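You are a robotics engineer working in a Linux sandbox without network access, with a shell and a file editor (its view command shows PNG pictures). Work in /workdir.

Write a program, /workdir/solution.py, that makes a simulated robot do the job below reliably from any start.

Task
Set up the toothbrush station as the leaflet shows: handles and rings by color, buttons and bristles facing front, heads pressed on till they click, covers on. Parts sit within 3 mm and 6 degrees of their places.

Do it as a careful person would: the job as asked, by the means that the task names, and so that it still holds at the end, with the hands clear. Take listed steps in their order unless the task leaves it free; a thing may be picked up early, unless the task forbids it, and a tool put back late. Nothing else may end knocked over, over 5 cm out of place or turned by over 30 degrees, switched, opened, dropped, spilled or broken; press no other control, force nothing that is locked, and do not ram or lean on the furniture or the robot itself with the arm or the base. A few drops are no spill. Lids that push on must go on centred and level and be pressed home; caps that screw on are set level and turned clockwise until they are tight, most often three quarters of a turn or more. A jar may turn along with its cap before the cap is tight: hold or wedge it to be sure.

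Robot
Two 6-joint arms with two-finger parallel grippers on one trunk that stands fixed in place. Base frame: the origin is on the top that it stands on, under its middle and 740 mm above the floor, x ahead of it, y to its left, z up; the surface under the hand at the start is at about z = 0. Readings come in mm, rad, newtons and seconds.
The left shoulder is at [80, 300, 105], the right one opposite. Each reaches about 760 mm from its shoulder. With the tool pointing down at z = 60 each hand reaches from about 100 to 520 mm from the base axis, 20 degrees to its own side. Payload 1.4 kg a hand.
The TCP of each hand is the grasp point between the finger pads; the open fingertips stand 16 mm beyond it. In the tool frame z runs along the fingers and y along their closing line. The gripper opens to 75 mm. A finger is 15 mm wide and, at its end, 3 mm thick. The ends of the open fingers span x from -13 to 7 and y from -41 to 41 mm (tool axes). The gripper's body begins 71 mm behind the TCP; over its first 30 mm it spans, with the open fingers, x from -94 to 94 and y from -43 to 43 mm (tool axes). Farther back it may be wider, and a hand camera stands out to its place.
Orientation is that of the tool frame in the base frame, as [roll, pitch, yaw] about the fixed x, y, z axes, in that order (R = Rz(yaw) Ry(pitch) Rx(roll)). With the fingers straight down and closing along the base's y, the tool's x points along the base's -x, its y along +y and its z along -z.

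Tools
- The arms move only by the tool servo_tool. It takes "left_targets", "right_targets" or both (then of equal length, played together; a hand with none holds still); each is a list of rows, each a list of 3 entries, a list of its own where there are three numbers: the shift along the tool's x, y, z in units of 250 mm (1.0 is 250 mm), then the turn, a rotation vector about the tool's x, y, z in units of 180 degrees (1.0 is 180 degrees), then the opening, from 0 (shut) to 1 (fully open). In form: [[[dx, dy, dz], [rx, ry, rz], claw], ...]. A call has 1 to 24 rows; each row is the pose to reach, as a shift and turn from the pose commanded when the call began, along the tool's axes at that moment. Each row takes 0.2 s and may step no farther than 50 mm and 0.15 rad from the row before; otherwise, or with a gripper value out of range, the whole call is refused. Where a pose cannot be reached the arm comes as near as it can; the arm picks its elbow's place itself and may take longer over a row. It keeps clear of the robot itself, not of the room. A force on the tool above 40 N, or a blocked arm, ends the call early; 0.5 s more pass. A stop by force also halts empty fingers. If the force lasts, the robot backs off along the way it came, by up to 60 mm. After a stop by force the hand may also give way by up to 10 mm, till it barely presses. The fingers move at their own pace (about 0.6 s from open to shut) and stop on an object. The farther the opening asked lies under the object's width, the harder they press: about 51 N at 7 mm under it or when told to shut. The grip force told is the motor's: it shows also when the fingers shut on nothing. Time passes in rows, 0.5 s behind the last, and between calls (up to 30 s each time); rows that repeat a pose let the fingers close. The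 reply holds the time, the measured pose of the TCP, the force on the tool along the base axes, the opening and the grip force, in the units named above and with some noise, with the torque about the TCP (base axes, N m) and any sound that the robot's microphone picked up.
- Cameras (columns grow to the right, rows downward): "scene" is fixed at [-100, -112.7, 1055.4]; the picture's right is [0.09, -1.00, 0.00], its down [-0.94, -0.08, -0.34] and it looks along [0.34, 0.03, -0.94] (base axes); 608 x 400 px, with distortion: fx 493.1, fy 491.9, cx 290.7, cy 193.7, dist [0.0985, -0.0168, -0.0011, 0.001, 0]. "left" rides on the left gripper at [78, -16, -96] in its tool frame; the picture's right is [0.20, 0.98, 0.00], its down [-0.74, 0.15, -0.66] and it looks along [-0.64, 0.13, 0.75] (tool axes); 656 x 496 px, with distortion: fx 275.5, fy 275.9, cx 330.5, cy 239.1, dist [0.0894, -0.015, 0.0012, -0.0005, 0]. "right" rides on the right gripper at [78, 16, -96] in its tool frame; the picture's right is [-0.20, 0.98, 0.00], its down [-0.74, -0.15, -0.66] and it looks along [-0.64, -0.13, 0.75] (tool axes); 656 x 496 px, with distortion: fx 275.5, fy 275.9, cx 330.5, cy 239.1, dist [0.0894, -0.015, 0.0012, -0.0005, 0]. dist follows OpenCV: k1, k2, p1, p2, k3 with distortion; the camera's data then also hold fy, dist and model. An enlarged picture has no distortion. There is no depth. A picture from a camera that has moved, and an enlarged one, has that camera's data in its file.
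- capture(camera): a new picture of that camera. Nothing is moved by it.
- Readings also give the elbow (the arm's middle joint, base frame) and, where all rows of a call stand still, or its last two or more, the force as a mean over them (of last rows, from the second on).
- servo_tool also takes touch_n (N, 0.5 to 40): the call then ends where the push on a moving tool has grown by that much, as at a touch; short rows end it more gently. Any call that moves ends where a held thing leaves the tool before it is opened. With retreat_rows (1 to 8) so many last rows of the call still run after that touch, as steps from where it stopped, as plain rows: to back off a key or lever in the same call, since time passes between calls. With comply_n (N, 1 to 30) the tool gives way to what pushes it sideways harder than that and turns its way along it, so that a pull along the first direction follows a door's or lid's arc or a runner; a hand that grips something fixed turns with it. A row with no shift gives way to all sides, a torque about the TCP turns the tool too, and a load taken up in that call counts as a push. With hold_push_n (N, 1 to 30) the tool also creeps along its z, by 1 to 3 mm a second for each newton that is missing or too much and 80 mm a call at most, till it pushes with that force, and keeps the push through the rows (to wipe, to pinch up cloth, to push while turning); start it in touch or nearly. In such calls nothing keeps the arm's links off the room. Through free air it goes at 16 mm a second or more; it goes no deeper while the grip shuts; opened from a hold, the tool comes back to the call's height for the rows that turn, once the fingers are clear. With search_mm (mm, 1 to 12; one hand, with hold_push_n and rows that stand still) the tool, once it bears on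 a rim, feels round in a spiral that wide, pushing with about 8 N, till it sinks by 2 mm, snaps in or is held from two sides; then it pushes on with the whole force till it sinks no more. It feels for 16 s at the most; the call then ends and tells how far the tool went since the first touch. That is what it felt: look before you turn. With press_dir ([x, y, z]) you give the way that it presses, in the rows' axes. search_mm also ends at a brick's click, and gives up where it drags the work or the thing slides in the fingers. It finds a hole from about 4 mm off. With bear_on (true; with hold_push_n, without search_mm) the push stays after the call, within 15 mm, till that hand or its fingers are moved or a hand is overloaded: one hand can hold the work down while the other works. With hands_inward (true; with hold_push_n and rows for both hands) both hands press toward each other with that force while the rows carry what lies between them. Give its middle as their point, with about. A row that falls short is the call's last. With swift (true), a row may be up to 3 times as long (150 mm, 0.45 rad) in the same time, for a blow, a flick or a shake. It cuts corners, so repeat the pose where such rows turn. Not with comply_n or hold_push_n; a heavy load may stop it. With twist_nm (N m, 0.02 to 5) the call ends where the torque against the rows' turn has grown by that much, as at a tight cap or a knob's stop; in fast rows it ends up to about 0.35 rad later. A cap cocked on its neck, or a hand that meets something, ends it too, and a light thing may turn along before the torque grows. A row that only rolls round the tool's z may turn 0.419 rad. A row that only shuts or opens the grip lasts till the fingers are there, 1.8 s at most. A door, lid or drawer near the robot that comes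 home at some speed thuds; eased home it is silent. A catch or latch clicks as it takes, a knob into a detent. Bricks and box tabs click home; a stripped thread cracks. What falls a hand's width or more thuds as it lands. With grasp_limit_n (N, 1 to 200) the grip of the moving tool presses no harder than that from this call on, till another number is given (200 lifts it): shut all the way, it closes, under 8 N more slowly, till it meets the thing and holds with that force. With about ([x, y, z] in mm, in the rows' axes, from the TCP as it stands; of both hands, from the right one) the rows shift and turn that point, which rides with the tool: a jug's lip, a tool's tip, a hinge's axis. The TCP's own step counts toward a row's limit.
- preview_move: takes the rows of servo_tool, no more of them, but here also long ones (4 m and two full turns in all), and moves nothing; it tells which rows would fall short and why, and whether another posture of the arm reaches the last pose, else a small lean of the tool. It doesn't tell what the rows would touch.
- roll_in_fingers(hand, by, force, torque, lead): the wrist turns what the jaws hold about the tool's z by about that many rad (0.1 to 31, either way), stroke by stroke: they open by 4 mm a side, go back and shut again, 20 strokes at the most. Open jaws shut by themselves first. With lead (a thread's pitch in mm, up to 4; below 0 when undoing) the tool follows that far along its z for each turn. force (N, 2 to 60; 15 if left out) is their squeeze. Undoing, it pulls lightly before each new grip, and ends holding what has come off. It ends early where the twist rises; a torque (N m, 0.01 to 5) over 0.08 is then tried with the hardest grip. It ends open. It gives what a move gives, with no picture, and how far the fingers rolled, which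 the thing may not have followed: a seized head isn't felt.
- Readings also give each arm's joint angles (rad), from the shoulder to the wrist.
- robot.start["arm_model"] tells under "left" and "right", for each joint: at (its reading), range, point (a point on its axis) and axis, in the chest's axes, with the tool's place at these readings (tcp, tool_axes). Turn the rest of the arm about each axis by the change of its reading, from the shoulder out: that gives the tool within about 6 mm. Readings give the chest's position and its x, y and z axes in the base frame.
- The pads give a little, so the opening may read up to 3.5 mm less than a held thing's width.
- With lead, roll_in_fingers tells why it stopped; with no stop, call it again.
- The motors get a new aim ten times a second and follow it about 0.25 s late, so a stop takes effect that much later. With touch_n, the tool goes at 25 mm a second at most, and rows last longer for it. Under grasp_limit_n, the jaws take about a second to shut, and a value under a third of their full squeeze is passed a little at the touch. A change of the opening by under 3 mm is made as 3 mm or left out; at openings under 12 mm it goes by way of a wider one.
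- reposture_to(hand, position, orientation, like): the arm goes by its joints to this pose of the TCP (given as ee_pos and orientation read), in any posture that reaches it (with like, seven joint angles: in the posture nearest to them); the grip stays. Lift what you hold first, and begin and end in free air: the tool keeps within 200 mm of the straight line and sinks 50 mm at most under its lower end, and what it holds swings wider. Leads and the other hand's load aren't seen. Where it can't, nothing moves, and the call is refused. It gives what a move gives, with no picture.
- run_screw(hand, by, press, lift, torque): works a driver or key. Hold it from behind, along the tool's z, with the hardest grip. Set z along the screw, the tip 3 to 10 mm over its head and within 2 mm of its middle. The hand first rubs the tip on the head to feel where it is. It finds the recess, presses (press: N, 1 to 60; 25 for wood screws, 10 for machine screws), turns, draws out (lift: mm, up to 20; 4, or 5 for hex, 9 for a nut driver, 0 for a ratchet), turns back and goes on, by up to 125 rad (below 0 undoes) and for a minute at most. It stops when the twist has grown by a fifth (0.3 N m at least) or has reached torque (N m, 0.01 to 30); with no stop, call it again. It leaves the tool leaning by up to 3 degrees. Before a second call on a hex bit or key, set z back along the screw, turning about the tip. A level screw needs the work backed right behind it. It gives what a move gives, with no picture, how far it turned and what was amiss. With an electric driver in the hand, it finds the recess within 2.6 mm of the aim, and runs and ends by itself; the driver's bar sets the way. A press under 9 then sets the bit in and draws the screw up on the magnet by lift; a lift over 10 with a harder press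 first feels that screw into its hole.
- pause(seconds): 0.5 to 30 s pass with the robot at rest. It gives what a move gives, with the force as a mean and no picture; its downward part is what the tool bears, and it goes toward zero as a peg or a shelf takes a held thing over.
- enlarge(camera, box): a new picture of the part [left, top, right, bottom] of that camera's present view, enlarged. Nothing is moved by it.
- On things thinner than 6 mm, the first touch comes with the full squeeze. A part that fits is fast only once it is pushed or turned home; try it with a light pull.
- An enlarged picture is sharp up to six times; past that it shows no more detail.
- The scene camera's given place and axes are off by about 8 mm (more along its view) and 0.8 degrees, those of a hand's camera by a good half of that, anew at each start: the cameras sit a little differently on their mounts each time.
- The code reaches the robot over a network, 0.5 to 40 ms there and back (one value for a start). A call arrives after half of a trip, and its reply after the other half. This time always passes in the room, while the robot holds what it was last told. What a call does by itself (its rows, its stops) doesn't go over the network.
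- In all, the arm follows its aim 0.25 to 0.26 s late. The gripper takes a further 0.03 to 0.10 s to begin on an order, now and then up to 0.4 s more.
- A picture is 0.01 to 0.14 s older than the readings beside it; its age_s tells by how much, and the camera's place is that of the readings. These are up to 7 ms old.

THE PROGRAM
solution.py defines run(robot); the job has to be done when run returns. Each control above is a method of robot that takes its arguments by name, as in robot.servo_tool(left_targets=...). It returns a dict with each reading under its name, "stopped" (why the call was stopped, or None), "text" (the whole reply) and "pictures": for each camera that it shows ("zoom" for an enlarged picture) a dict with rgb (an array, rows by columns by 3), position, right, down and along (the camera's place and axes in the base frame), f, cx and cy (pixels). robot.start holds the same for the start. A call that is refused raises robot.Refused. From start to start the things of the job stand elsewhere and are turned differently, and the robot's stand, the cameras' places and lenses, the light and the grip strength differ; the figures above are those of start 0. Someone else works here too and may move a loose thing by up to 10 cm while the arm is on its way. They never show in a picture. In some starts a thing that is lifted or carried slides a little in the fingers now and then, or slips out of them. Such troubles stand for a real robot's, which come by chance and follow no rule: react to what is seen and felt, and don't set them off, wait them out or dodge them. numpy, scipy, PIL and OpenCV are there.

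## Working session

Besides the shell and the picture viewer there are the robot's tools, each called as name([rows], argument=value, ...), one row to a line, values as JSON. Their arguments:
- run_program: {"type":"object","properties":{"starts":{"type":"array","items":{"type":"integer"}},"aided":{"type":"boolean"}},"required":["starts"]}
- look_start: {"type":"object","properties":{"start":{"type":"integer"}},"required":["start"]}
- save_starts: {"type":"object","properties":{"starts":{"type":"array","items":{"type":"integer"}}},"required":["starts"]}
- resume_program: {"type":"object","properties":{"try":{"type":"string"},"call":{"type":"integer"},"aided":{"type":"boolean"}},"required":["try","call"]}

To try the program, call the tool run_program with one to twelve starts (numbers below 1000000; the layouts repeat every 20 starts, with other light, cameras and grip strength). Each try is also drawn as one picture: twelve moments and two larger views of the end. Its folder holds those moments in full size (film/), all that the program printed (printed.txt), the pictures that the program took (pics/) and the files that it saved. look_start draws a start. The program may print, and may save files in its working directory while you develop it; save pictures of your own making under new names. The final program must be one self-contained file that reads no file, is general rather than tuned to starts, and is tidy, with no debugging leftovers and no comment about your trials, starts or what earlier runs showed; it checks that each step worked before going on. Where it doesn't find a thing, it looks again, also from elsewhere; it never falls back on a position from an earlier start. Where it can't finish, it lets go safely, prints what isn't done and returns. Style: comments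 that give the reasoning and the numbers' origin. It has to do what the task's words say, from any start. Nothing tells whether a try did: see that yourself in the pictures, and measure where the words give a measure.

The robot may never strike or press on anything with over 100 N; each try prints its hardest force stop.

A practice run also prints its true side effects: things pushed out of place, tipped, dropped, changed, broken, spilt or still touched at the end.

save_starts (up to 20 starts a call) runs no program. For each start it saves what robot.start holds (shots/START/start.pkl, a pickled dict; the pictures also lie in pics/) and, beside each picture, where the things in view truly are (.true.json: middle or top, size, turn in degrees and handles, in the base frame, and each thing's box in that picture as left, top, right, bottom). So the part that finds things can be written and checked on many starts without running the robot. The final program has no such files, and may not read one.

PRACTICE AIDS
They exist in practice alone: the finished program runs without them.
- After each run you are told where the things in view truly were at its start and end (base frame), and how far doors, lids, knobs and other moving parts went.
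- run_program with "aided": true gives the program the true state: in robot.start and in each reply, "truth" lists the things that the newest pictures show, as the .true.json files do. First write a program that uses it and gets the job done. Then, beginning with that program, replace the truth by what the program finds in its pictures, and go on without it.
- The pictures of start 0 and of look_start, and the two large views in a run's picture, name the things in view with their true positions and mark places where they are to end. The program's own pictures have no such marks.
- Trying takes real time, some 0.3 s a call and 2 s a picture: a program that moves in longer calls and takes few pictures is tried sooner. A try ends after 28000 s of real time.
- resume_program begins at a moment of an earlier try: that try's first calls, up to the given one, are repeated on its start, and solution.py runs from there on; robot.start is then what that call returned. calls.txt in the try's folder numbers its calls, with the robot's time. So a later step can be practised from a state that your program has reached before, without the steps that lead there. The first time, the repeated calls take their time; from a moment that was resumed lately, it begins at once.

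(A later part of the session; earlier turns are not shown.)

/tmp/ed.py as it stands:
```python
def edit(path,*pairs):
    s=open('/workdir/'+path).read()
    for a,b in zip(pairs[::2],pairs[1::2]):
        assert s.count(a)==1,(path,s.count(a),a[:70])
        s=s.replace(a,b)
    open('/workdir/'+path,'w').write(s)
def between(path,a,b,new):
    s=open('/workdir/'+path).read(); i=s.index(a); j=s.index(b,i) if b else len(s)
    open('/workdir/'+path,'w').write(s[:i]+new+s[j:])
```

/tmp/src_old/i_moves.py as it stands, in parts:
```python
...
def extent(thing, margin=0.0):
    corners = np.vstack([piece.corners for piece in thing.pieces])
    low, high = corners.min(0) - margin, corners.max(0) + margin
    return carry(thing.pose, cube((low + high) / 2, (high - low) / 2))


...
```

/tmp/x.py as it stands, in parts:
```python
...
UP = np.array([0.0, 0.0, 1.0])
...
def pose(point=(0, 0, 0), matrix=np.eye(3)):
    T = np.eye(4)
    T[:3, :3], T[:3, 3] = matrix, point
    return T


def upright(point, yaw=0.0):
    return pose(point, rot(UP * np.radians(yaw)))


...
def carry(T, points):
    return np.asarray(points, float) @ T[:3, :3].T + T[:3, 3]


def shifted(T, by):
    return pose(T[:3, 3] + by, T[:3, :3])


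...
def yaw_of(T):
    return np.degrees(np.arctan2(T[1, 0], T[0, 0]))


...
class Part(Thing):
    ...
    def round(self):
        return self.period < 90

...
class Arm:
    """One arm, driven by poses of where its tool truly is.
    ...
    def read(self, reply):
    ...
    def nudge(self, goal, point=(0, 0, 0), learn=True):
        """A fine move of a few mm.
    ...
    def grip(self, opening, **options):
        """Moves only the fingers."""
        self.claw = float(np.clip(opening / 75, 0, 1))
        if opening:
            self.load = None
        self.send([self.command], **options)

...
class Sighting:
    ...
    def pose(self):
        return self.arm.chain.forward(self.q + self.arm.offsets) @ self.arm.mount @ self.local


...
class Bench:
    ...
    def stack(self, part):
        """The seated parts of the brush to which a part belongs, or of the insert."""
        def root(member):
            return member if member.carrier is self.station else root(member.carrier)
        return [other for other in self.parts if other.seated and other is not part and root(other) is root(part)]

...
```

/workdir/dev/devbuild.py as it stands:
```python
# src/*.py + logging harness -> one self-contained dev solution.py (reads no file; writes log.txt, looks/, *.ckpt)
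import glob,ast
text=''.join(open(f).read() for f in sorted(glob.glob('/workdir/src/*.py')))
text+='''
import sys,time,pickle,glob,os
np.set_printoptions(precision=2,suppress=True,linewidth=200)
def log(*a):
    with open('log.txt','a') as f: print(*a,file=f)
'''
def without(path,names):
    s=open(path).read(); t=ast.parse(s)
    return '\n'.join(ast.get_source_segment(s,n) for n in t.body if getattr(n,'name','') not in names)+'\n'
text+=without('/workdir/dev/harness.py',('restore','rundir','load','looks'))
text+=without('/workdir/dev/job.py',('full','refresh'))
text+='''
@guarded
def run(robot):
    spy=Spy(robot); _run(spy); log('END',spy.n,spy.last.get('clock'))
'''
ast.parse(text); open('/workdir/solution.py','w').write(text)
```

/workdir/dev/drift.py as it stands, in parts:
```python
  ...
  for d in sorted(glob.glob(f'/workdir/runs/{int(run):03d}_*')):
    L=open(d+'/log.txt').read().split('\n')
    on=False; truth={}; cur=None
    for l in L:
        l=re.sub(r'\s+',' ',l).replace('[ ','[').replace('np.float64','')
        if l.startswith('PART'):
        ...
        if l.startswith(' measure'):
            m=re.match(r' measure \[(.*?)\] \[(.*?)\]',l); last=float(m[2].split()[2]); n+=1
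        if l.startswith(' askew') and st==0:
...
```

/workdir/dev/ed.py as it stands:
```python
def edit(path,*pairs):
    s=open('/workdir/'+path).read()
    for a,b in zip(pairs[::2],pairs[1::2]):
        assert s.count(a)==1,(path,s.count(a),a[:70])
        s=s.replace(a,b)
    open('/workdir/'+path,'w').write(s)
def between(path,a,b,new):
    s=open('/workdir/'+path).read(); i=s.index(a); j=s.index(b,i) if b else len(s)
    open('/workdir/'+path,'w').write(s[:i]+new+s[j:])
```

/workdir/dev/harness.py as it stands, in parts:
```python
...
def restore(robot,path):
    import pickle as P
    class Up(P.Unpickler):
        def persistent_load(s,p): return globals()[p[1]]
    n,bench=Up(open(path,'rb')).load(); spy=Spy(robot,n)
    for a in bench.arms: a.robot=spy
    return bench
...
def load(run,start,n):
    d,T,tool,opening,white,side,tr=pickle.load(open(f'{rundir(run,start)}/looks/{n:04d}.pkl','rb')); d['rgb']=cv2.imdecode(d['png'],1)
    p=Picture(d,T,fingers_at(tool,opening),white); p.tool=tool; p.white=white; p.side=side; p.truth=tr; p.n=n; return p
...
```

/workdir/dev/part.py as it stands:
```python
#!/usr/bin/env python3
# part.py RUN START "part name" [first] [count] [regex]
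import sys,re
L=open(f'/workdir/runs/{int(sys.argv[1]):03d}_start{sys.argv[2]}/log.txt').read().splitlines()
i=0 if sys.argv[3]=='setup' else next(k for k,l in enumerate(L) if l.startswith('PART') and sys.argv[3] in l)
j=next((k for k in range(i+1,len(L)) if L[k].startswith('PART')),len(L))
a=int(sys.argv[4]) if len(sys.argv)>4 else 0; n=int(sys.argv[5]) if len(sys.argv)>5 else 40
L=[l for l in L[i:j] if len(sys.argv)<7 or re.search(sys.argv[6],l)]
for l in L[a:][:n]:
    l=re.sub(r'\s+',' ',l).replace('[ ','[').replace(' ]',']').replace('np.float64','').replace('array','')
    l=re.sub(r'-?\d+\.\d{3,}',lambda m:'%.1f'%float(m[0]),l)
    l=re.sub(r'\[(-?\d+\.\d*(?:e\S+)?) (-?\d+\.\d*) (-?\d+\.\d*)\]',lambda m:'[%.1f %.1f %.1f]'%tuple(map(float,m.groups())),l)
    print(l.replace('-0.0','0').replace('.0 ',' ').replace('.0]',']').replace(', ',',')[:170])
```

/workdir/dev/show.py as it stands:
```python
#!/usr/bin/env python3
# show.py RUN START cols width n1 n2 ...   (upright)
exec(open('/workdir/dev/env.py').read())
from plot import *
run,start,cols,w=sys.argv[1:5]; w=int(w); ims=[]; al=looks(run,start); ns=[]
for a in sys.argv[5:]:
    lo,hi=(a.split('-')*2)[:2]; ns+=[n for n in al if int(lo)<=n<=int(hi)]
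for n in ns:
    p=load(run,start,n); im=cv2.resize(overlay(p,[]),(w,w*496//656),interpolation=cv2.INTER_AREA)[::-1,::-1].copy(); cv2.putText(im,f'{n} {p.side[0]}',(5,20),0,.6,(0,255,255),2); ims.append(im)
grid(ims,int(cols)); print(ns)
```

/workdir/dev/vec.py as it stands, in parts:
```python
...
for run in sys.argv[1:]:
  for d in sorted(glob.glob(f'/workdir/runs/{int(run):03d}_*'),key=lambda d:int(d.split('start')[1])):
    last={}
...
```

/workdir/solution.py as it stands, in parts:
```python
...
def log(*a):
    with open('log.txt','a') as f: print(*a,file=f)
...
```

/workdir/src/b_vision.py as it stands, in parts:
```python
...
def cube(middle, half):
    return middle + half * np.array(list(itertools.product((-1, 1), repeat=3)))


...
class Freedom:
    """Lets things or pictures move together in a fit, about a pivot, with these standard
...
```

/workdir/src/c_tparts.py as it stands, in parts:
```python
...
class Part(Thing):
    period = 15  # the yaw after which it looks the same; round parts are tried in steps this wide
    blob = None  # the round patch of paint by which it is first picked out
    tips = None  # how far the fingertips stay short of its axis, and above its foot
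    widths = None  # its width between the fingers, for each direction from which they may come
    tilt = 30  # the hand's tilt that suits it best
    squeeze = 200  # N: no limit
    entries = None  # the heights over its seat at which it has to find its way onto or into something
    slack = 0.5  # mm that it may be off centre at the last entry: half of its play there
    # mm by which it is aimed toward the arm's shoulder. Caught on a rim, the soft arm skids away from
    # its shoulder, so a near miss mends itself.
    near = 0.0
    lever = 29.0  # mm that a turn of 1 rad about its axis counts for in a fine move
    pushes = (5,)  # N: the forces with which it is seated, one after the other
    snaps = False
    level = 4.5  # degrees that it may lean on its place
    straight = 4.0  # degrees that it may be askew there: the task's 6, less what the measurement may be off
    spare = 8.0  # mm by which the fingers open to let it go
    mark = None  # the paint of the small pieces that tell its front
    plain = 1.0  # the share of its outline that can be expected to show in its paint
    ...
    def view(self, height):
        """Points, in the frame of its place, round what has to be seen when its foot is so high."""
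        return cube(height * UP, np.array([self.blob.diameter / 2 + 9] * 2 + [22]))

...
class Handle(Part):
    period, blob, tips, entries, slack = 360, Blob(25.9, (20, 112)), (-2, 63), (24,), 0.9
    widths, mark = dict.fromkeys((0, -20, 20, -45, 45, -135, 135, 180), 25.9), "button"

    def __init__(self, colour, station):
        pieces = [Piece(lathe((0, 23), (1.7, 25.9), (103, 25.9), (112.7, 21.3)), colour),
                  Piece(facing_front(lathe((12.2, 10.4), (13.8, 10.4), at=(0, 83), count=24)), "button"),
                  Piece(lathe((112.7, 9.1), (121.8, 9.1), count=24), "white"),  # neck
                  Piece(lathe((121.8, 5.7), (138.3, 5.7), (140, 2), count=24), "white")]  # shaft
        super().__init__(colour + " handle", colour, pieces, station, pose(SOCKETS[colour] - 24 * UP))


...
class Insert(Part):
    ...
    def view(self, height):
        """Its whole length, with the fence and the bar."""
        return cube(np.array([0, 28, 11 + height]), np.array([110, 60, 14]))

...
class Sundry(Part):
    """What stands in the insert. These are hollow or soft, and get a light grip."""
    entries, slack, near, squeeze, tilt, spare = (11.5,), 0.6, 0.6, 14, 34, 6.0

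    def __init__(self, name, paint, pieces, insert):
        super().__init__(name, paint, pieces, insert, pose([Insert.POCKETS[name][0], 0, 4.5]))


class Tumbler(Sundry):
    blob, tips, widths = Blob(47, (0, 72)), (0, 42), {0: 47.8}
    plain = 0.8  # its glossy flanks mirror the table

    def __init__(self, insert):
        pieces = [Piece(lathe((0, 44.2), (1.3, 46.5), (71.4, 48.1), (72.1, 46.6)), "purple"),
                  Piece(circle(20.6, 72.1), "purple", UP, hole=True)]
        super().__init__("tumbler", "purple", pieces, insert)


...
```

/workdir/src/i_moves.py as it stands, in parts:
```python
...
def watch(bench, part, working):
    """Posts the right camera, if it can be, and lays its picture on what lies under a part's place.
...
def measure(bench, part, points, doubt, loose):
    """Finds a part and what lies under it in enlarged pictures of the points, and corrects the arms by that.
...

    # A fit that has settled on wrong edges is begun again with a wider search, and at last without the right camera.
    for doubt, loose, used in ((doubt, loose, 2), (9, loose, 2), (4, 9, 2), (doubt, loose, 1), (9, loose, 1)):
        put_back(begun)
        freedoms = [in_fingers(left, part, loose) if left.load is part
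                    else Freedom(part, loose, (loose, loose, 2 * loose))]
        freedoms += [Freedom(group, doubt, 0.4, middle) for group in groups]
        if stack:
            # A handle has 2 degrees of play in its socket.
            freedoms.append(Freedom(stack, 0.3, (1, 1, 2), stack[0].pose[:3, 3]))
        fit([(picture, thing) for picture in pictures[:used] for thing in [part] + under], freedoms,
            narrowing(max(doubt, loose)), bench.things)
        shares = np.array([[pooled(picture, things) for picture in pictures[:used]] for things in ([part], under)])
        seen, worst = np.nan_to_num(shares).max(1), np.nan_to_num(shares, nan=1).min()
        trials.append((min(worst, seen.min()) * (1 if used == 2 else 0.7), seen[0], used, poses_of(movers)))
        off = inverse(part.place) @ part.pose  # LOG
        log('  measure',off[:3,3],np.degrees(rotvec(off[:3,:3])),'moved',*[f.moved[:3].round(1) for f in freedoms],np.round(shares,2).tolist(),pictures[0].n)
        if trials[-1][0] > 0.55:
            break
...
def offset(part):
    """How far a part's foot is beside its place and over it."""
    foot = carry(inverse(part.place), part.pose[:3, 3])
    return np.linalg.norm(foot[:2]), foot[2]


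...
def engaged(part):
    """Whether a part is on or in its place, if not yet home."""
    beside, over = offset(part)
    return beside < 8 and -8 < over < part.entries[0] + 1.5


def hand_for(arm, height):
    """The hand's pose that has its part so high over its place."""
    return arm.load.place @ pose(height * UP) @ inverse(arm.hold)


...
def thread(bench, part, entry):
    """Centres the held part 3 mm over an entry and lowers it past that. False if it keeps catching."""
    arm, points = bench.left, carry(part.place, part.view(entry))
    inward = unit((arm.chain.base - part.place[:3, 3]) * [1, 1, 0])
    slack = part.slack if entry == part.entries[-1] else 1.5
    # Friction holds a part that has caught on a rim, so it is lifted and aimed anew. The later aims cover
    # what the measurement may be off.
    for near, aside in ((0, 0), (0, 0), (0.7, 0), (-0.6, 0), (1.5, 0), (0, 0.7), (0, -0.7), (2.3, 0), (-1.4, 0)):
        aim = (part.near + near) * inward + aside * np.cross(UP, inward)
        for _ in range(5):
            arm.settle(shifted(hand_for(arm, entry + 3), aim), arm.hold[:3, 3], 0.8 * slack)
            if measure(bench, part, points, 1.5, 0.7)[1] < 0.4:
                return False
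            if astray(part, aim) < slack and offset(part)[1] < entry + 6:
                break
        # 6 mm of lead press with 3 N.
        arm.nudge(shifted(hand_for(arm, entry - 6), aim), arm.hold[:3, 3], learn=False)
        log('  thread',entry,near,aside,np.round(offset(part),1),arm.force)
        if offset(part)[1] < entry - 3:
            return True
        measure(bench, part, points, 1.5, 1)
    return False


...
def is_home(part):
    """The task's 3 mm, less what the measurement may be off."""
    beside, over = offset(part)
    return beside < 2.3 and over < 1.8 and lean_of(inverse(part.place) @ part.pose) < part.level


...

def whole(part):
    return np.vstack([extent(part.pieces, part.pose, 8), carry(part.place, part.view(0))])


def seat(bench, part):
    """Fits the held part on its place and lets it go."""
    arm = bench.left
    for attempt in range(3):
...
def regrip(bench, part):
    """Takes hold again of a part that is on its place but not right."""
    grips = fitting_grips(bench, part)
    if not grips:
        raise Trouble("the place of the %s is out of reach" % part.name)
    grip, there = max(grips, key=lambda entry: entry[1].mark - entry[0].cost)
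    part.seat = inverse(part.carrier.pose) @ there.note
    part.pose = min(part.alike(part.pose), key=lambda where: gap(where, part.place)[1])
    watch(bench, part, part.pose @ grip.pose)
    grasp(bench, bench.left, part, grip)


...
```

```bash
cd /workdir; cat > dev/sund.py <<'EOF'
# sund.py name RUN..: per try, the measure before each thread, its result, the measure after pressing and after release
import sys,glob,re
name=sys.argv[1]
for run in sys.argv[2:]:
  for d in sorted(glob.glob(f'/workdir/runs/{int(run):03d}_*')):
    on=False; out=[]
    for l in open(d+'/log.txt'):
        l=re.sub(r'\s+',' ',l).replace('[ ','[').replace(' ]',']').replace('np.float64','')
        if l.startswith('PART'): on=name in l; st=''
        if not on: continue
        if l.startswith(' measure'):
            m=re.match(r' measure \[(.*?)\] \[(.*?)\]',l); last=[round(float(v),1) for v in m[1].split()]; cams=l.rstrip().split('[[')[-1].split(']')[0].count(',')+1
            if st=='p': out.append('P(%g,%g,%g)'%tuple(last)); st=''
        if l.startswith(' thread'):
            h=float(re.findall(r'\[(.*?)\]',l)[0].split()[1]); out.append('%dc(%g,%g)>%g'%(cams,*last[:2],h))
        if l.startswith(' press'): st='p'
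        if l.startswith('DONE'): out.append('R(%g,%g,%g)'%tuple(last))
    print(d[-3:],' '.join(out)[:330])
EOF
python3 dev/sund.py tumbler 37 39 41
```

```text
t46 2c(0.7,0)>4.9 P(-0.3,-0.7,0.1) R(0.3,-1.3,-0.2)
t55 2c(0,0.1)>4.8 P(0.8,-0.7,0.7) R(0.8,-0.4,0.1)
t58 1c(0,-0.1)>11.6 1c(0.6,-0.3)>7.3 P(0.9,-1,7.6) 1c(0.1,-0.3)>6.7 P(0.8,-1.1,0.7) R(0.9,-0.7,-0.2)
t59 1c(0.3,-0.9)>8.3 P(0.6,-2.4,0.8) 1c(0.1,-0.4)>6.7 P(1,-2.3,0.3) 1c(-0.2,-0.7)>7.2 P(0.9,-2.1,0.4) R(0.6,-1.2,-0.5)
t70 2c(-0.2,-0.5)>7.5 P(-0.9,0.6,7.5) 2c(0.9,-0.5)>10.6 2c(0.7,-0)>7.1 P(-0.5,0.6,7.3) 2c(0.4,-1)>8 P(-0.6,0.5,7.5) 1c(1.4,-3.6)>5.6 P(-0.1,0.1,3.2) 2c(0,0)>7.8 P(-0.8,0.3,7.5) 2c(0.2,-1)>6.9 P(0.8,-0.2,0.5) 2c(0.6,-0.1)>7.7 P(-0.8,0.7,7.5) 2c(0.4,-0.8)>7.4 P(0.6,-1.1,0.7) R(0.9,0.1,-0.5)
t74 2c(0.2,-0.7)>7.8 P(-1,0.6,6.5) 2c(0.5,-0.7)>6.9 P(0.8,-0.1,-0.9) R(0.7,-0.1,-0.4)
t76 2c(0.2,-0.1)>7.8 P(1.1,-1.9,0.1) R(0.2,-1.1,-0.2)
t82 
t85 
t88 1c(0.3,-0.5)>5 P(-0.3,-0.8,1.1) R(-0.3,-0.6,-0.4)
t91 2c(-0,-0.2)>7.7 P(0.5,-1.8,0.2) R(0.6,-1.7,0.1)
t93 2c(0.5,-0.4)>6.3 P(1.2,-1.2,0.1) R(-0.1,-1.1,-0.6)
100 2c(0.4,-0.1)>8.2 P(0.1,-0.4,-0) R(0.3,-0.3,-0.4)
101 2c(0.3,-0.5)>8.4 P(-1,0.2,7.6) 2c(-0.2,-0.6)>6 P(0.1,-1.8,0.5) R(0.5,-0.5,-0.3)
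102 2c(0.3,-0.6)>5.8 P(0.6,0.3,-0.2) R(0.8,0.7,-0.5)
103 1c(0.5,-0.5)>5.7 P(0.4,-2.1,-1.1) R(-0.2,-1.5,-0.7)
104 2c(0.1,-0.3)>6.4 P(0.5,-1.4,0.7) R(-0.1,-0.3,-0.6)
105 
106 2c(0.1,-0.1)>6.2 P(-0.4,-0.9,0.5) R(-0.2,-1,-0.2)
107 2c(0.1,-0.6)>4.9 P(0.2,-1.8,1.6) R(1.1,-0.1,-0.2)
108 
109 
110 
111 2c(-0.1,-0.9)>7.6 P(1.1,0.7,9.2) 2c(0.4,-0.4)>6.2 P(0.7,-2.8,0.9) 2c(0.8,-0.2)>6.7 P(0.6,-2,0.8) R(1,-0.6,-0)
108 2c(-0.1,-0.1)>6.6 P(0.5,-1,1.4) R(0.5,-0.6,-0.5)
109 2c(-0.1,-0.5)>5.6 P(0.1,-0.6,0.4) R(0.6,1.1,-0.4)
110 2c(0.3,-0.9)>7.7 P(-1.3,0.6,7.4) 2c(0.3,-0.9)>6.9 P(0.1,-1.4,0.1) R(0.5,-1.7,-0.8)
112 2c(0.2,-0.5)>7.8 P(0.5,-0.5,-0.1) R(0.6,0,-0.7)
113 1c(0.3,0.2)>11.2 1c(0,-0.5)>11 1c(0.5,-0.7)>7 P(0.6,-2.2,7.6) 1c(0.1,-0.5)>11 1c(0.6,-0.8)>7.7 P(1.3,-1.9,7.8) 1c(0.7,-0.9)>11 1c(0.1,-0.5)>11 1c(0.7,-1.2)>7.5 P(0.2,-1.9,7.7) 2c(0.2,-0.3)>6.9 P(1,-0.5,-0.5) P(-0.4,-0.1,0.5) R(0.1,-0.9,-0.3)
114 2c(0.1,-0.5)>6.7 P(-0.8,1.5,-0.4) R(-0.2,1.3,-1)
115 2c(-0.2,-0.5)>8.2 P(0.7,-1.7,0.2) R(0.6,-1.5,-0.3)
116 1c(-0.1,-0.1)>5.2 P(1,-2.6,0.9) 1c(0.6,-0.5)>7.9 P(1,-1.4,7.7) 1c(0.4,-0)>7.8 P(1.1,-1.6,7.7) 1c(0.1,-0.3)>5.3 P(1.5,-1.9,0.9) 1c(0.6,-0.7)>7.9 P(1,-1.6,7.7) 1c(0.3,-0.2)>10.8 1c(0.7,-0.5)>7.4 P(0.7,-1.2,7.7) 1c(-0.1,-0.3)>10.9 1c(0.2,-1)>7.5 P(0.9,-2.1,7.5) 1c(0.3,-0.4)>11.5 1c(0.2,-0.8)>10.8 1c(0.9,-1.5)>7.5 P(0.3,-1.5,7.6) 1c
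117 1c(0.5,-0.4)>11.3 1c(0.2,-0.8)>8.1 P(0,-1,7.6) 1c(0.2,-0.8)>5.8 P(-0.1,-1.9,0.3) R(0.4,-2.1,-0.1)
118 1c(0.3,-0.3)>7.5 P(0.6,-0.3,7.5) 1c(0.1,-0.6)>8.3 P(-0.1,-0.3,7.5) 1c(0.5,-0.9)>6.7 P(1.4,-2.5,0.6) 1c(0.1,-0.3)>5.8 P(0.4,-0.7,0.6) R(0.5,-0.3,-0.3)
119 2c(0.2,-0.8)>6.4 P(0.9,-2.5,0.5) 2c(0.2,-0.7)>6.8 P(-0.1,-2.2,1.2) R(-0.4,-1.1,-0.5)
120 2c(-0,-0.5)>6.2 P(-0.2,-0.3,0.1) R(0.3,0.8,-0.3)
```

```bash
cd /workdir; python3 dev/sund.py toothpaste 39 41 | cut -c1-200; python3 dev/sund.py floss 39 41| cut -c1-200; python3 dev/sund.py insert 39 41| cut -c1-200
```

```text
100 2c(0.2,-0.9)>5.9 P(1.1,-1,-0.5) R(0.9,-0.6,-0.8)
101 2c(0.6,-0.6)>5.2 P(0.7,-0.8,-0.5) R(0.7,-0.5,-0.9)
102 2c(-0.2,-0.6)>4.3 P(-0.5,-0.8,-0.6) R(-0.7,-0.4,-0.8)
103 2c(0,-0.2)>7.3 P(0.9,-1.1,-0.5) R(0.8,-0.8,-0.7)
104 2c(0.7,-0.3)>6.3 P(-0.1,-0.6,-0.5) R(-0.2,-0.5,-0.8)
105 
106 2c(0.8,0.1)>5.7 P(0.7,-0.1,-0.4) R(0.6,0.2,-0.6)
107 2c(0.1,-0.9)>6.8 P(1,-1.2,-0.6) R(0.9,-0.5,-0.9)
108 
109 
110 
111 2c(0.3,-0.9)>6.6 P(0.9,-1.6,-0.3) R(0.6,-1.2,-0.7)
108 2c(0.3,-0.6)>5.8 P(-0.4,-1.4,-0.2) R(-0.8,-0.8,-0.9)
109 2c(0.2,-0.5)>6.2 P(1.1,-0.8,0.2) R(0.2,-0.4,-1)
110 2c(0.4,-0.7)>6.4 P(0,-1.2,-0.3) R(0.1,-0.6,-0.6)
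112 2c(0.4,-0.6)>6.3 P(0.2,-1.1,-0.6) R(-0.3,-1,-0.9)
113 2c(0.5,-0.7)>7.1 P(0.6,-1,0.3) R(0.8,-0.9,-0.6)
114 2c(-0.1,-0.7)>7.4 P(0.9,-0.7,-0.5) R(0.6,-0.5,-0.9)
115 2c(0.1,-0.9)>4.1 P(0.6,-1.1,-0.4) R(0.5,-0.6,-0.8)
116 1c(0.2,-0.8)>6.7 P(0.1,-0.7,-0) R(0.2,-0.1,0.3)
117 2c(0.1,-0.5)>6.9 P(0.6,-2.1,0) R(0.5,-1.4,-0.6)
118 2c(0.3,-1)>6 P(0.9,-0.5,-0.4) R(0.8,-0.5,-0.7)
119 2c(0.4,-0.2)>5.5 P(0.2,-1,-0.3) P(1.1,-0.3,-0.7) R(1,-0.1,-0.9)
120 2c(0.5,-0.6)>6.1 P(0.9,-1.2,-0.3) R(0.8,-0.8,-0.6)
100 2c(0.2,-1.1)>5.6 P(0.9,-1.5,0.1) R(1,-1.1,-0)
101 2c(-0.4,-0.2)>7.5 P(-0.1,-0.5,-0.2) R(0.2,-0.7,-0.2)
102 2c(0.4,-0.9)>6.4 P(0.8,0.2,0.1) R(0.9,0.1,-0.2)
103 2c(0.2,-0.5)>7 P(0.7,-0.3,-0.1) R(0.6,-0.3,-0.1)
104 2c(-0.6,-0.6)>6.4 P(-0.8,-0.9,0.1) R(-0.7,-0.5,-0.1)
105 
106 2c(-0.2,-0.7)>6.5 P(0.7,-0.7,-0) R(0.7,-0.5,-0.1)
107 2c(-0.1,-0.3)>6.2 P(-0.5,0.2,-0.2) R(-0.5,-0.1,-0.2)
108 
109 
110 
111 2c(0.2,-0.5)>7.3 P(-1,-0.8,2.2) 2c(0.2,-0.6)>5.2 P(-0.4,0.8,-0.1) R(-0.2,1,-0.2)
108 2c(0.1,-0.8)>6.1 P(-0.6,0.1,-0.2) R(-0.7,-0.2,-0.2)
109 2c(-0.4,-0.8)>7.3 P(-0.2,-0.6,0.9) R(-0.2,-0.6,-0.2)
110 2c(-0.3,-0.6)>5.8 P(0.3,-1.4,0) R(0.5,-1.1,-0.3)
112 2c(0.3,-0.7)>6.4 P(0.5,-0.9,0.3) R(0.1,-1.1,-0.2)
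113 2c(-0,-0.4)>11.5 2c(-1.8,1.1)>11.5 2c(0.5,-0.9)>7.3 P(-0.1,-1.6,0.5) R(-0.5,-1.1,0.8)
114 2c(-0.1,-0.6)>7.3 P(-0.3,0.5,0.2) R(-0.4,0.4,0.1)
115 2c(-0.3,-0.9)>7 P(0,-1,-0.2) R(0.1,-0.7,-0.2)
116 2c(-0.2,-0.4)>6.7 P(-0,-0.7,-0.1) R(-0.3,-0.8,-0.2)
117 2c(-0.1,-0.3)>7.1 P(-1,-0.7,-0.1) R(-0.9,-0.5,-0.2)
118 2c(0.3,0)>6.3 P(0.3,0.4,0.1) R(0.2,0.5,-0.1)
119 2c(-0.5,-1)>7 P(-0.4,-0.8,1.3) R(-0.3,-0.1,-0.2)
120 2c(-0.2,-0.6)>6.4 P(1.1,-1.3,-0) R(1.1,-1.1,-0.1)
100 2c(0.2,-0.7)>2 2c(0.4,-0.9)>4.5 2c(0.3,-1.1)>1.5 P(-0.2,-0.2,-0.3) R(-0.3,-0.2,-0.8)
101 2c(0.5,-0.6)>0.7 P(1.1,0.1,-0.1) R(1,0.1,-0.7)
102 2c(0.5,-0.1)>0.5 P(-0.3,0.8,-0.5) R(-0.3,0.8,-0.9)
103 2c(0.2,-0.8)>3.9 2c(0.3,-0.8)>3.9 2c(0.8,-1.6)>3.8 2c(-0.4,0.2)>4.1 2c(0.9,-1.6)>4.2 2c(0.9,-0.2)>0.1 P(0.5,0.4,-0.1) R(0.3,0.4,-0.6)
104 2c(0.1,-0.7)>0.2 P(-0.6,-0.8,0) R(-0.6,-0.4,-0.8)
105 
106 2c(0.4,0.5)>1.2 P(-0.4,-0.5,0.1) R(-0.5,-0.4,-0.6)
107 2c(0.1,-0.3)>0.6 P(0.1,-0.7,0) R(0.4,-0.4,-0.5)
108 
109 
110 
111 2c(0.7,-0.5)>0.6 P(-0.2,-1.2,-0.7) R(-0,-0.7,-0.9)
108 2c(0.3,-0.4)>3.2 2c(0,-0.7)>-0.5 P(-0.4,-0.3,-1) R(-0.6,-0.1,-1.2)
109 2c(0.2,-0.3)>-0.1 P(0.2,-0.9,-0.1) R(0.2,-0.2,-0.6)
110 2c(0.1,-0.9)>0.3 P(-0.7,-1.5,-1) R(-0.1,-0.9,-1.1)
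112 2c(0.6,-0.3)>3.4 2c(0.4,-0.9)>0.6 P(0.5,-1.1,-0.4) R(0.8,-0.6,-0.8)
113 2c(0.1,-0.2)>2.5 2c(0.3,-0.8)>1.9 P(4.3,0.9,1.9) 2c(0.3,-0.4)>0.4 P(0.9,-0.8,-0.6) R(0.9,-0.1,-0.8)
114 2c(0.4,-0.6)>0.3 P(0.2,-0.4,-0.1) R(0.3,-0.3,-0.2)
115 2c(0.4,-0.8)>1.4 P(-0.8,-1.1,-0.3) R(-0.6,-0.7,-0.5)
116 2c(0.3,-0.8)>1.6 P(0.2,-0.4,-0) R(0.3,-0.3,-0.9)
117 2c(-0.1,-0.5)>0.3 P(-0.3,-0.5,0.4) R(-0.2,-0.1,-0.4)
118 2c(0.3,-0.9)>3.8 2c(0.1,-0.8)>3.9 2c(0.4,-1.4)>4.1 2c(-0,-0.2)>3.9 2c(1.2,-1.7)>3.7 2c(1.3,0.3)>3.1 2c(-0,-1.1)>-0.1 P(-0.3,0.7,-0.4) R(-0.5,0.6,-0.8)
119 2c(0.2,-1.1)>0.4 P(-0.7,-1.1,-0.6) R(-0.6,-1.1,-0.6)
120 2c(0.5,-0.8)>4 2c(0.3,-0.6)>4.2 2c(0.8,-1.2)>1.3 P(-0,-0.3,-0.7) R(-0.1,-0.3,-1)
```

```bash
cd /workdir; python3 dev/part.py 041 113 "floss" 0 100 2>&1 | cut -c1-170 | grep -v WAY | head -50
```

```text
PART floss
 restage right floss 6.7 ((90.0),(38.0)) [413 38.3 0] -30.0
 round 1 of 1 [-4.3 -1.7 1.5] [0.2 0.1 0] [] 0.4 1489
 examine floss [273.5 -360.7 3.8] -121 1 moved [-0.3 -0.2 0.2] [-0.5 0.8 0.5] 0.98 False 1490
 examine floss [273.8 -360.1 3.4] -120.7 1.1 moved [0.3 0.6 -0.4] [0 0.3 0.3] 0.98 False 1495
 gripped 37 [-1.4 0.6 0.2] ((-30.9),(37.7)) 56
 examine floss [274.9 -360.6 46.3] -121.1 0.9 moved [-0.6 -0.5 0.2] [-0.1 -0.1 -0.2] 0.95 False 1501
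 round 1 of 1 [-0.4 -0.1 3.1] [0 0.1 0] [] 0 1504
 examine floss [411.2 31.8 47.4] -30.6 1.1 moved [0.2 0.1 -0.1] [-0.1 -0.1 0] 0.98 False 1505
 plan 2.93 ((90.0),(34.0)) ((-91.1),(35.0))
 round 3 of 3 [-2.6 -6.2 1.8] [-0.3 0.5 0.1] [] 1.6 1515
 examine floss [416.2 37.2 0.4] -151.6 0.4 moved [0.4 -0.2 -0.1] [0.2 0.3 -1.2] 0.97 False 1516
 examine floss [415.6 36.6 -0.2] -151.7 0.7 moved [-0.5 -0.6 -0.6] [0.3 0.1 -0.1] 0.99 False 1520
 gripped 36.9 [1 0.1 0.8] ((-61.6),(34.0)) 56
 examine floss [415.4 37.4 34.3] -151.5 1.2 moved [0.6 -0.1 -0.5] [0 -0.1 0.2] 0.97 False 1524
 examine floss [414.4 38.2 37.6] -151.5 1.6 moved [0 0 0] [0 0 0] 0.96 False 1526
 post ((1.19),([30. ,-101.12,71.44]),((18.8),(32.0)))
 round 2 of 4 [5.8 -0.8 -3.7] [0 0 0.2] [] 0 1530
 watch [-0.4 0 -1.2] 0.72 1531
 round 9 of 10 [-0.1 6.9 -1] [0.1 0.6 -1.1] [] 0 1534
 examine floss [155.1 114.3 47.2] 176.7 1.3 moved [-0.1 0.8 0.2] [0.1 0 -0.1] 0.99 False 1535
 measure [2.4 -6.3 31.3] [0.8 0.3 -1.9] moved [0.2 -0.1 -0.2] [0.1 -0.5 -0.1] [0 0.3 0.1] [0 0 0] [[0.98,0.8],[0.97,0.74]] 1536
 measure [0 -0.4 12.2] [0 -0.9 -0.6] moved [-0.1 0 0] [0.7 -0.5 -0.2] [0.5 -0.5 -0.1] [0 0 0] [[0.99,0.65],[0.93,0.69]] 1542
 thread 11.5 0 0 [0.4 11.5] [-1 1.8 4.6]
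 measure [-0.2 -0.1 11.7] [0.8 -0.7 -0.8] moved [0.1 0 -0.2] [-0.2 -0.1 -0.1] [-0.5 0.6 -0.3] [0 0 0] [[0.88,0.65],[0.9,0.59]] 1545
 measure [-1 1.3 14.8] [1 1 -0.1] moved [0.1 0 -0.2] [-0.7 -0.8 0] [-0.3 0.2 0.3] [0 0 0] [[0.99,0.65],[0.96,0.72]] 1550
 measure [-0.9 1.2 14.9] [1 1 -0.2] moved [0.1 0 -0.1] [0.1 -0.2 0] [0.2 -0.3 0] [0 0 0] [[0.99,0.7],[0.97,0.69]] 1555
 measure [-1.7 1 14.8] [0.9 1.1 -0.2] moved [0 0 0] [1 0.5 -0.4] [-0.1 -0.1 0.3] [0 0 0] [[0.97,0.69],[0.98,0.55]] 1560
 TEXT 1563 clock: 1900.9 left_ee_pos: [157.9,120.3,65.7] left_orientation: [3.1,0.56,1.5] left_wrist_force: [1.9,-0.1,-1.9] left_moment: [-0.12,04,-0.26] left_opening: 36
 STOP call 1564 left out of reach [158.4 114 70.7] [-0.5 -0.4 -0.5]
 TEXT 1565 clock: 1902.3 left_ee_pos: [158.4,120.6,65.8] left_orientation: [3.1,0.56,1.5] left_wrist_force: [-0.7,-0.6,-1.7] left_moment: [-0.1,03,-0.15] left_opening: 36
 STOP call 1566 left out of reach [158.4 114 70.8] [0.6 -0.8 0.1]
 measure [-1.8 1.1 15] [1.1 1.1 -0.1] moved [-0.2 0.2 0] [-0.1 0.1 0.1] [0.1 -0.1 -0.1] [0 0 0] [[0.97,0.62],[0.96,0.66]] 1567
 TEXT 1569 clock: 1904 left_ee_pos: [157.9,120.3,65.8] left_orientation: [3.1,0.56,1.5] left_wrist_force: [1.6,0.4,-1.6] left_moment: [-0.13,0.01,-0.31] left_opening: 36.
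 STOP call 1570 left out of reach [158.3 114.1 70.8] [0 0 0.7]
 TEXT 1571 clock: 1905.5 left_ee_pos: [158.0,120.4,65.9] left_orientation: [3.1,0.56,1.5] left_wrist_force: [0.1,0.1,-1] left_moment: [-0.11,03,-0.22] left_opening: 36.9 
 STOP call 1572 left out of reach [158.3 114.1 70.9] [0.2 0.1 0]
 measure [-1.8 1.1 15.2] [1.2 1.1 0] moved [0 0 0] [0.2 -0.2 0] [0.2 0 -0.1] [0 0 0] [[0.97,0.67],[0.97,0.55]] 1574
 thread 11.5 0 0 [3.6 11.5] [-2.9 2.3 3.7]
 measure [-1 4.7 11.4] [1.2 -0.5 1.6] moved [0 0.1 0.5] [-0.4 -0.5 0.4] [-0.3 0.1 0.1] [0 0 0] [[0.96,0.62],[0.96,0.62]] 1577
 measure [-1 0.9 15.3] [1.8 0.9 -0.2] moved [0.1 0 -0.1] [0.1 0.4 -0.3] [-0.2 -0.5 0] [0 0 0] [[0.99,0.68],[0.98,0.76]] 1582
 measure [0.7 -2.1 14.9] [-0.5 -0.5 -0.4] moved [0 0 -0.1] [0 0.4 0] [-0.3 0.3 -0.1] [0 0 0] [[0.97,0.6],[0.91,0.65]] 1586
 measure [0.5 -0.9 15] [-0.4 -0.8 0.1] moved [0 0 -0.1] [0.1 -0.2 0.2] [-0.2 0.1 0.2] [0 0 0] [[0.92,0.6],[0.95,0.72]] 1591
 thread 11.5 0.7 0 [0.3 7.3] [2.5 -2.6 0.3]
 press 5 [0.1 -1.1 0.1] [0.7 0.4 3.4] 36.9 False
 measure [-0.1 -1.6 0.5] [-1.1 0 0] moved [0 0 0.1] [0.3 0.1 0.2] [-0.5 0.4 0] [0 0 0] [[0.92,0.64],[0.88,0.66]] 1597
 askew 0.0
 measure [-0.5 -1.1 0.8] [-1 0 0.3] moved [0.2 -0.1 0.1] [-0.3 -0.4 0.1] [-0.1 0.2 0.2] [0 0 0] [[0.98,0.71],[0.95,0.67]] 1602
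DONE floss None
 TRUTH [('station',204,83,18,-179,0),('pot',143,110,33,-21,0)]
```

```bash
cd /workdir; cat > /tmp/e1.py <<'EOF'
exec(open('/workdir/dev/ed.py').read())
edit('src/c_tparts.py',
'''    slack = 0.5  # mm that it may be off centre at the last entry: half of its play there
''','''    slack = 0.5  # mm that it may be off centre at the last entry: half of its play there
    stroke = 6.0  # mm by which it is lowered past an entry; caught there, it then presses with 3 N
    beside = 2.3  # mm that it may be seen beside its place: the task's 3, less what the measurement may be off
''',
'''    widths, mark = dict.fromkeys((0, -20, 20, -45, 45, -135, 135, 180), 25.9), "button"
''','''    widths, mark = dict.fromkeys((0, -20, 20, -45, 45, -135, 135, 180), 25.9), "button"
    BUTTON = 83.0  # its height
''',
'at=(0, 83), count=24','at=(0, self.BUTTON), count=24',
'''    entries, slack, near, squeeze, tilt, spare = (11.5,), 0.6, 0.6, 14, 34, 6.0
''','''    entries, slack, near, squeeze, tilt, spare = (11.5,), 0.6, 0.6, 14, 34, 6.0
    beside = 3.5  # down in its pocket it has only 1.4 mm of play; the rest is the measurement's
''',
'''    plain = 0.8  # its glossy flanks mirror the table
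''','''    plain = 0.8  # its glossy flanks mirror the table
    stroke, near = 9.0, 1.2  # it can still catch when it is 4 mm into its pocket
''')
edit('src/i_moves.py',
'''            # A handle has 2 degrees of play in its socket.
            freedoms.append(Freedom(stack, 0.3, (1, 1, 2), stack[0].pose[:3, 3]))
''','''            # A handle has 2 degrees of play in its socket. Its turn shows only by its button or its head.
            telling = len(stack) > 2 or points[:, 2].min() < stack[0].pose[2, 3] + Handle.BUTTON
            freedoms.append(Freedom(stack, 0.3, (1, 1, 2 if telling else 0.02), stack[0].pose[:3, 3]))
''',
'''        # 6 mm of lead press with 3 N.
        arm.nudge(shifted(hand_for(arm, entry - 6), aim), arm.hold[:3, 3], learn=False)
''','''        arm.nudge(shifted(hand_for(arm, entry - part.stroke), aim), arm.hold[:3, 3], learn=False)
''',
'''        if offset(part)[1] < entry - 3:
            return True
''','''        if offset(part)[1] < entry - part.stroke + 3:
            return True
''',
'''    """The task's 3 mm, less what the measurement may be off."""
    beside, over = offset(part)
    return beside < 2.3 and''','''    beside, over = offset(part)
    return beside < part.beside and''',
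'''def whole(part):
    return np.vstack([extent(part.pieces, part.pose, 8), carry(part.place, part.view(0))])
''','''def whole(part):
    """Points round a part and its place, and round the button if it sits on a handle."""
    points = [extent(part.pieces, part.pose, 8), carry(part.place, part.view(0))]
    if isinstance(part.carrier, Handle):
        points.append(carry(part.carrier.pose, cube(Handle.BUTTON * UP, np.array([15, 15, 8]))))
    return np.vstack(points)
''',
'''    watch(bench, part, part.pose @ grip.pose)
''','''    if part.snapped:  # it stays as askew on its handle as it is
        part.seat = part.seat @ upright((0, 0, 0), yaw_of(part.pose) - yaw_of(part.place))
    watch(bench, part, part.pose @ grip.pose)
''')
EOF
python3 /tmp/e1.py; cat src/b_vision.py | sed -n '/^class Freedom/,$p'; grep -n "def stack" -A12 src/*.py
```

```text
class Freedom:
    """Lets things or pictures move together in a fit, about a pivot, with these standard
    deviations along (mm) and round (degrees) the axes."""

    def __init__(self, members, shift, turn, pivot=None, axes=np.eye(3)):
        self.members, self.axes = members if isinstance(members, list) else [members], axes
        self.spread = np.r_[np.ones(3) * shift, np.ones(3) * np.radians(turn)]
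        self.pivot = np.array(self.members[0].pose[:3, 3] if pivot is None else pivot)
        self.moved = np.zeros(6)

    def move(self, step):
        pivot = self.pivot + self.axes @ step[:3]
        motion = pose(pivot, rot(self.axes @ step[3:])) @ pose(-self.pivot)
        for member in self.members:
            member.pose = motion @ member.pose
        self.pivot = pivot
        self.moved += step


def poses_of(movers):
    return [(mover, mover.pose) for mover in movers]


def put_back(poses):
    for mover, where in poses:
        mover.pose = where


def fit(sights, freedoms, reaches=(5, 3, 1.5, 0.8), others=()):
    """Moves the freedoms till the things of the (picture, thing) pairs lie on their edges.

    Each round searches a shorter reach (mm)."""
    things = list({id(t): t for t in [thing for _, thing in sights] + list(others)}.values())
    spread = np.concatenate([freedom.spread for freedom in freedoms])
    size = len(spread)
    for reach in reaches:
        rows, misses, weights, swells = [], [], [], []
        for picture, thing in sights:
            for piece in thing.pieces:
                # A search that is wider than a piece would mistake it for its neighbours.
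                usable = piece.paint and piece.width > 1.5 * reach
                points, normals = picture.outline(thing, piece, things) if usable else ((), ())
                if not len(points):
                    continue
                found, weight = picture.edges(points, normals, piece.paint, reach, thing.on_top(points))
                pixels = picture.project(points)
                slope = np.stack([((picture.project(points + 0.01 * axis) - pixels) * normals).sum(1) / 0.01
                                  for axis in np.eye(3)], 1)
                scale = np.linalg.norm(slope, axis=1)
                slope /= scale[:, None]
                row = np.zeros((len(points), size))
                for i, freedom in enumerate(freedoms):
                    sign = sum((m is thing) - (m is picture) for m in freedom.members)
                    row[:, 6 * i:6 * i + 6] = sign * np.c_[slope @ freedom.axes,
                                                           np.cross(points - freedom.pivot, slope) @ freedom.axes]
                rows.append(row)
                misses.append(((found - pixels) * normals).sum(1) / scale)
                # Neighbouring samples err alike, so each counts as if it were a pixel and 0.25 mm off.
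                weights.append(weight / (0.25 + 1.0 / scale) ** 2)
                swells.append(np.full(len(points), len(swells)))
        if not rows:
            continue
        # Blur and facets make each outline a little fatter or thinner: one more unknown per piece.
        A = np.hstack([np.vstack(rows), np.eye(len(swells))[np.concatenate(swells)]])
        miss, weight = np.concatenate(misses), np.concatenate(weights)
        prior = np.r_[spread, np.full(len(swells), 0.06)] ** -2
        moved = np.r_[np.concatenate([freedom.moved for freedom in freedoms]), np.zeros(len(swells))]
        step = np.zeros(len(prior))
        for tolerance in reach * np.array([0.8, 0.5, 0.3, 0.2, 0.2]):
            trust = weight / (1 + ((miss - A @ step) / tolerance) ** 2) ** 2
            information = A.T @ (A * trust[:, None]) + np.diag(prior)
            step = np.linalg.solve(information, A.T @ (trust * miss) - prior * moved)
        for i, freedom in enumerate(freedoms):
            freedom.move(step[6 * i:6 * i + 6])
src/g_bench.py:46:    def stack(self, part):
src/g_bench.py-47-        """The seated parts of the brush to which a part belongs, or of the insert."""
src/g_bench.py-48-        def root(member):
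src/g_bench.py-49-            return member if member.carrier is self.station else root(member.carrier)
src/g_bench.py-50-        return [other for other in self.parts if other.seated and other is not part and root(other) is root(part)]
src/g_bench.py-51-
src/g_bench.py-52-    def touching(self, part):
src/g_bench.py-53-        """A part and the things that the fingers come too near for a clearance check when they seat it."""
src/g_bench.py-54-        return [part] + ([part.carrier] if part in self.sundries else self.stack(part))
src/g_bench.py-55-
src/g_bench.py-56-    def other(self, arm):
src/g_bench.py-57-        return self.right if arm is self.left else self.left
src/g_bench.py-58-
```

```bash
cd /workdir; python3 dev/devbuild.py; python3 dev/build.py /tmp/clean.py; sed -n 1,25p dev/dry.py | cut -c1-200; python3 dev/hy.py 39 41 | awk '{ if ($0 !~ /N /) print }' | head
```

```text
2522 lines; too long: []
unused globals []
# geometry-only dry run from a setup checkpoint: dry.py ckpt[:seed] ...   (seed>0 shuffles loose parts like "someone else")
exec(open('/workdir/dev/env.py').read())
import re
LOG=[]
def log(*a): LOG.append(' '.join(map(str,a)))
def checkpoint(*a): pass
def report(*a): pass
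def _send(self,*a,**k): return None
def _set(self,q):
    self.q=self.motors=np.array(q); self.posted=False
    if self.load is not None: self.load.pose=self.tool@self.hold
def _follow(self,path,**k):
    if self.load is None: self.opening=self.claw*75
    fine=len(path)>0 and sys._getframe(1).f_code.co_name=='move'
    ign=[] if not fine or CUR[0] is None else B.touching(CUR[0])
    sp=B.space(self,ign); line=[self.q]+list(path); g=[sp.clearance(a+(b-a)*t,self.opening) for a,b in zip(line,line[1:]) for t in (.5,1)]
    if min(g)<(-1 if fine else 3): NOTE.append(f"{self.side[0]} {sys._getframe(2).f_code.co_name}<{sys._getframe(3).f_code.co_name} gap {min(g):.0f}")
    _set(self,path[-1])
def _nudge(self,goal,point=None,learn=True): _set(self,self.joints_for(goal,self.q)[0])
def _grip(self,opening,**k):
    self.claw=opening/75
    if opening: self.load=None; self.opening=min(75,opening)
    else: self.opening=sys._getframe(1).f_locals['grip'].width-1
Arm.follow=_follow; Arm.nudge=_nudge; Arm.grip=_grip; Arm.relax=lambda s:None
Arm.press=lambda s,goal,f,p:(_nudge(s,hand_for(s,0)),setattr(s,'snapped',s.load.snaps))
```

```bash
cd /workdir; python3 dev/show.py 041 120 4 400 553 554 561 589; sed -n 1,200p dev/harness.py | grep -n "^def \|^class " ; grep -n "def ckpt" -A14 dev/*.py | head -40; grep -n "def load" -A8 dev/harness.py
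```

```text
[553, 554, 561, 589]
3:class Spy:
16:def checkpoint(bench,name):
25:def restore(robot,path):
32:def guarded(f):
38:def _saving_look(self,*a,**k):
47:def _logging_send(self,*a,**k):
52:def rundir(run,start=''): return sorted(glob.glob(f'/workdir/runs/{int(run):03d}_start{start}' + ('*' if start=='' else '')))[-1]
53:def load(run,start,n):
56:def looks(run,start): return [int(f[-8:-4]) for f in sorted(glob.glob(f'{rundir(run,start)}/looks/*.pkl'))]
58:def report(bench,part):
65:def _logging_rt(self,way,*a,**k):
dev/ow.py:3:exec(open('/workdir/dev/shape.py').read().split('def ckpt')[0] if 0 else 'def ckpt(path): return restore(type("R",(),dict(start={},Refused=None))(),"/workdir/runs/"+path+".ckpt")')
dev/ow.py-4-run,start,c=sys.argv[1:4]; b=ckpt(f'{int(run):03d}_start{start}/{c}')
dev/ow.py-5-ims=[]
dev/ow.py-6-for n in sys.argv[4:]:
dev/ow.py-7-    p=load(run,start,int(n)); ims.append(cv2.resize(draw(p,b.things),(656,496)))
dev/ow.py-8-cv2.imwrite('/workdir/v/a.png',np.hstack(ims))
--
dev/shape.py:46:def ckpt(path): return restore(type('R',(),dict(start={},Refused=None))(),'/workdir/runs/'+path+'.ckpt')
53:def load(run,start,n):
54-    d,T,tool,opening,white,side,tr=pickle.load(open(f'{rundir(run,start)}/looks/{n:04d}.pkl','rb')); d['rgb']=cv2.imdecode(d['png'],1)
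55-    p=Picture(d,T,fingers_at(tool,opening),white); p.tool=tool; p.white=white; p.side=side; p.truth=tr; p.n=n; return p
56-def looks(run,start): return [int(f[-8:-4]) for f in sorted(glob.glob(f'{rundir(run,start)}/looks/*.pkl'))]
57-
58-def report(bench,part):
59-    """truth of a part against its carrier (aided runs)"""
60-    seen=getattr(bench.left.robot,'seen',None)
61-    if seen:
```

View /workdir/v/a.png

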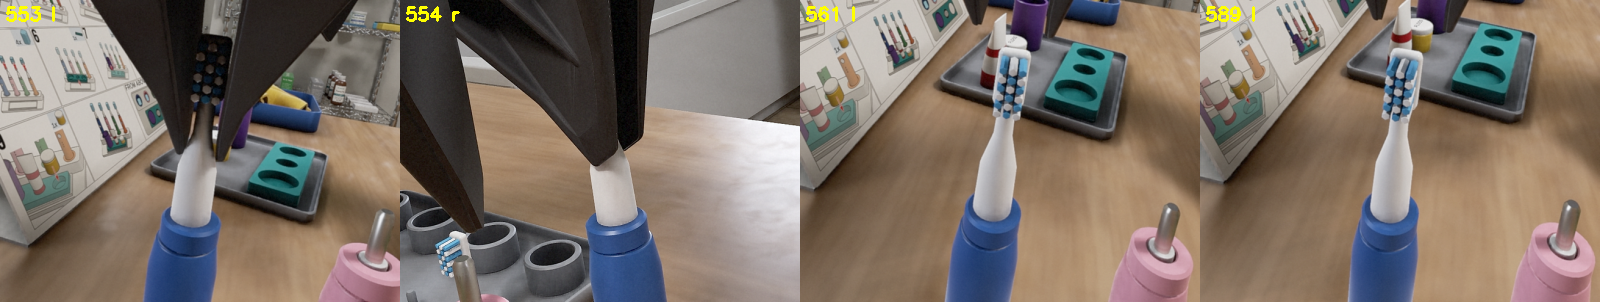

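```bash
cd /workdir; cp -r src bak/src_run042; cat > /tmp/t1.py <<'EOF'
exec(open('/workdir/dev/env.py').read())
def ckpt(path): return restore(type('R',(),dict(start={},Refused=None))(),'/workdir/runs/'+path+'.ckpt')
b=ckpt('041_start120/p8')
part=[p for p in b.parts if p.name=='head of the blue brush'][0]
ring=[p for p in b.parts if p.name=='blue ring'][0]
for p in (part,ring,b.sundries[0]):
    w=whole(p); print(p.name,w.min(0).round(),w.max(0).round(),p.stroke,p.beside,p.near)
part.seated=False
b.right.posted=False
Arm.look=lambda self,around=None: load(41,120,589)
def log(*a): print(*a)
print(measure(b,part,whole(part),2,2), yaw_of(part.carrier.pose), yaw_of(part.pose))
print(measure(b,part,carry(part.place,part.view(18.2)),2,2), yaw_of(part.carrier.pose), yaw_of(part.pose))
EOF
python3 /tmp/t1.py
```

```text
head of the blue brush [298. -76.  86.] [330. -40. 208.] 6.0 2.3 0.0
blue ring [294. -80.  86.] [334. -40. 146.] 6.0 2.3 0.0
drip insert [ 108. -537.   -3.] [331.  42.  37.] 6.0 2.3 0.6
  measure [-0.12  1.32 -0.66] [-0.71  0.38 -0.67] moved [ 0.3 -0.9 -1.1] [-0.6  0.1  0.3] [0. 0. 0.] [[0.85], [0.78]] 589
(np.float64(0.8506929735649233), np.float64(0.7838884376920289)) 179.1365535397001 178.4616235902319
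  measure [-0.3   2.52 -1.25] [-0.88  0.29 -0.74] moved [ 0.1 -0.7 -0.6] [-0.6 -0.1 -0.1] [0. 0. 0.] [[0.91], [0.79]] 589
(np.float64(0.9077600656165801), np.float64(0.7923335579742125)) 179.13593641055806 178.40053017366995
```

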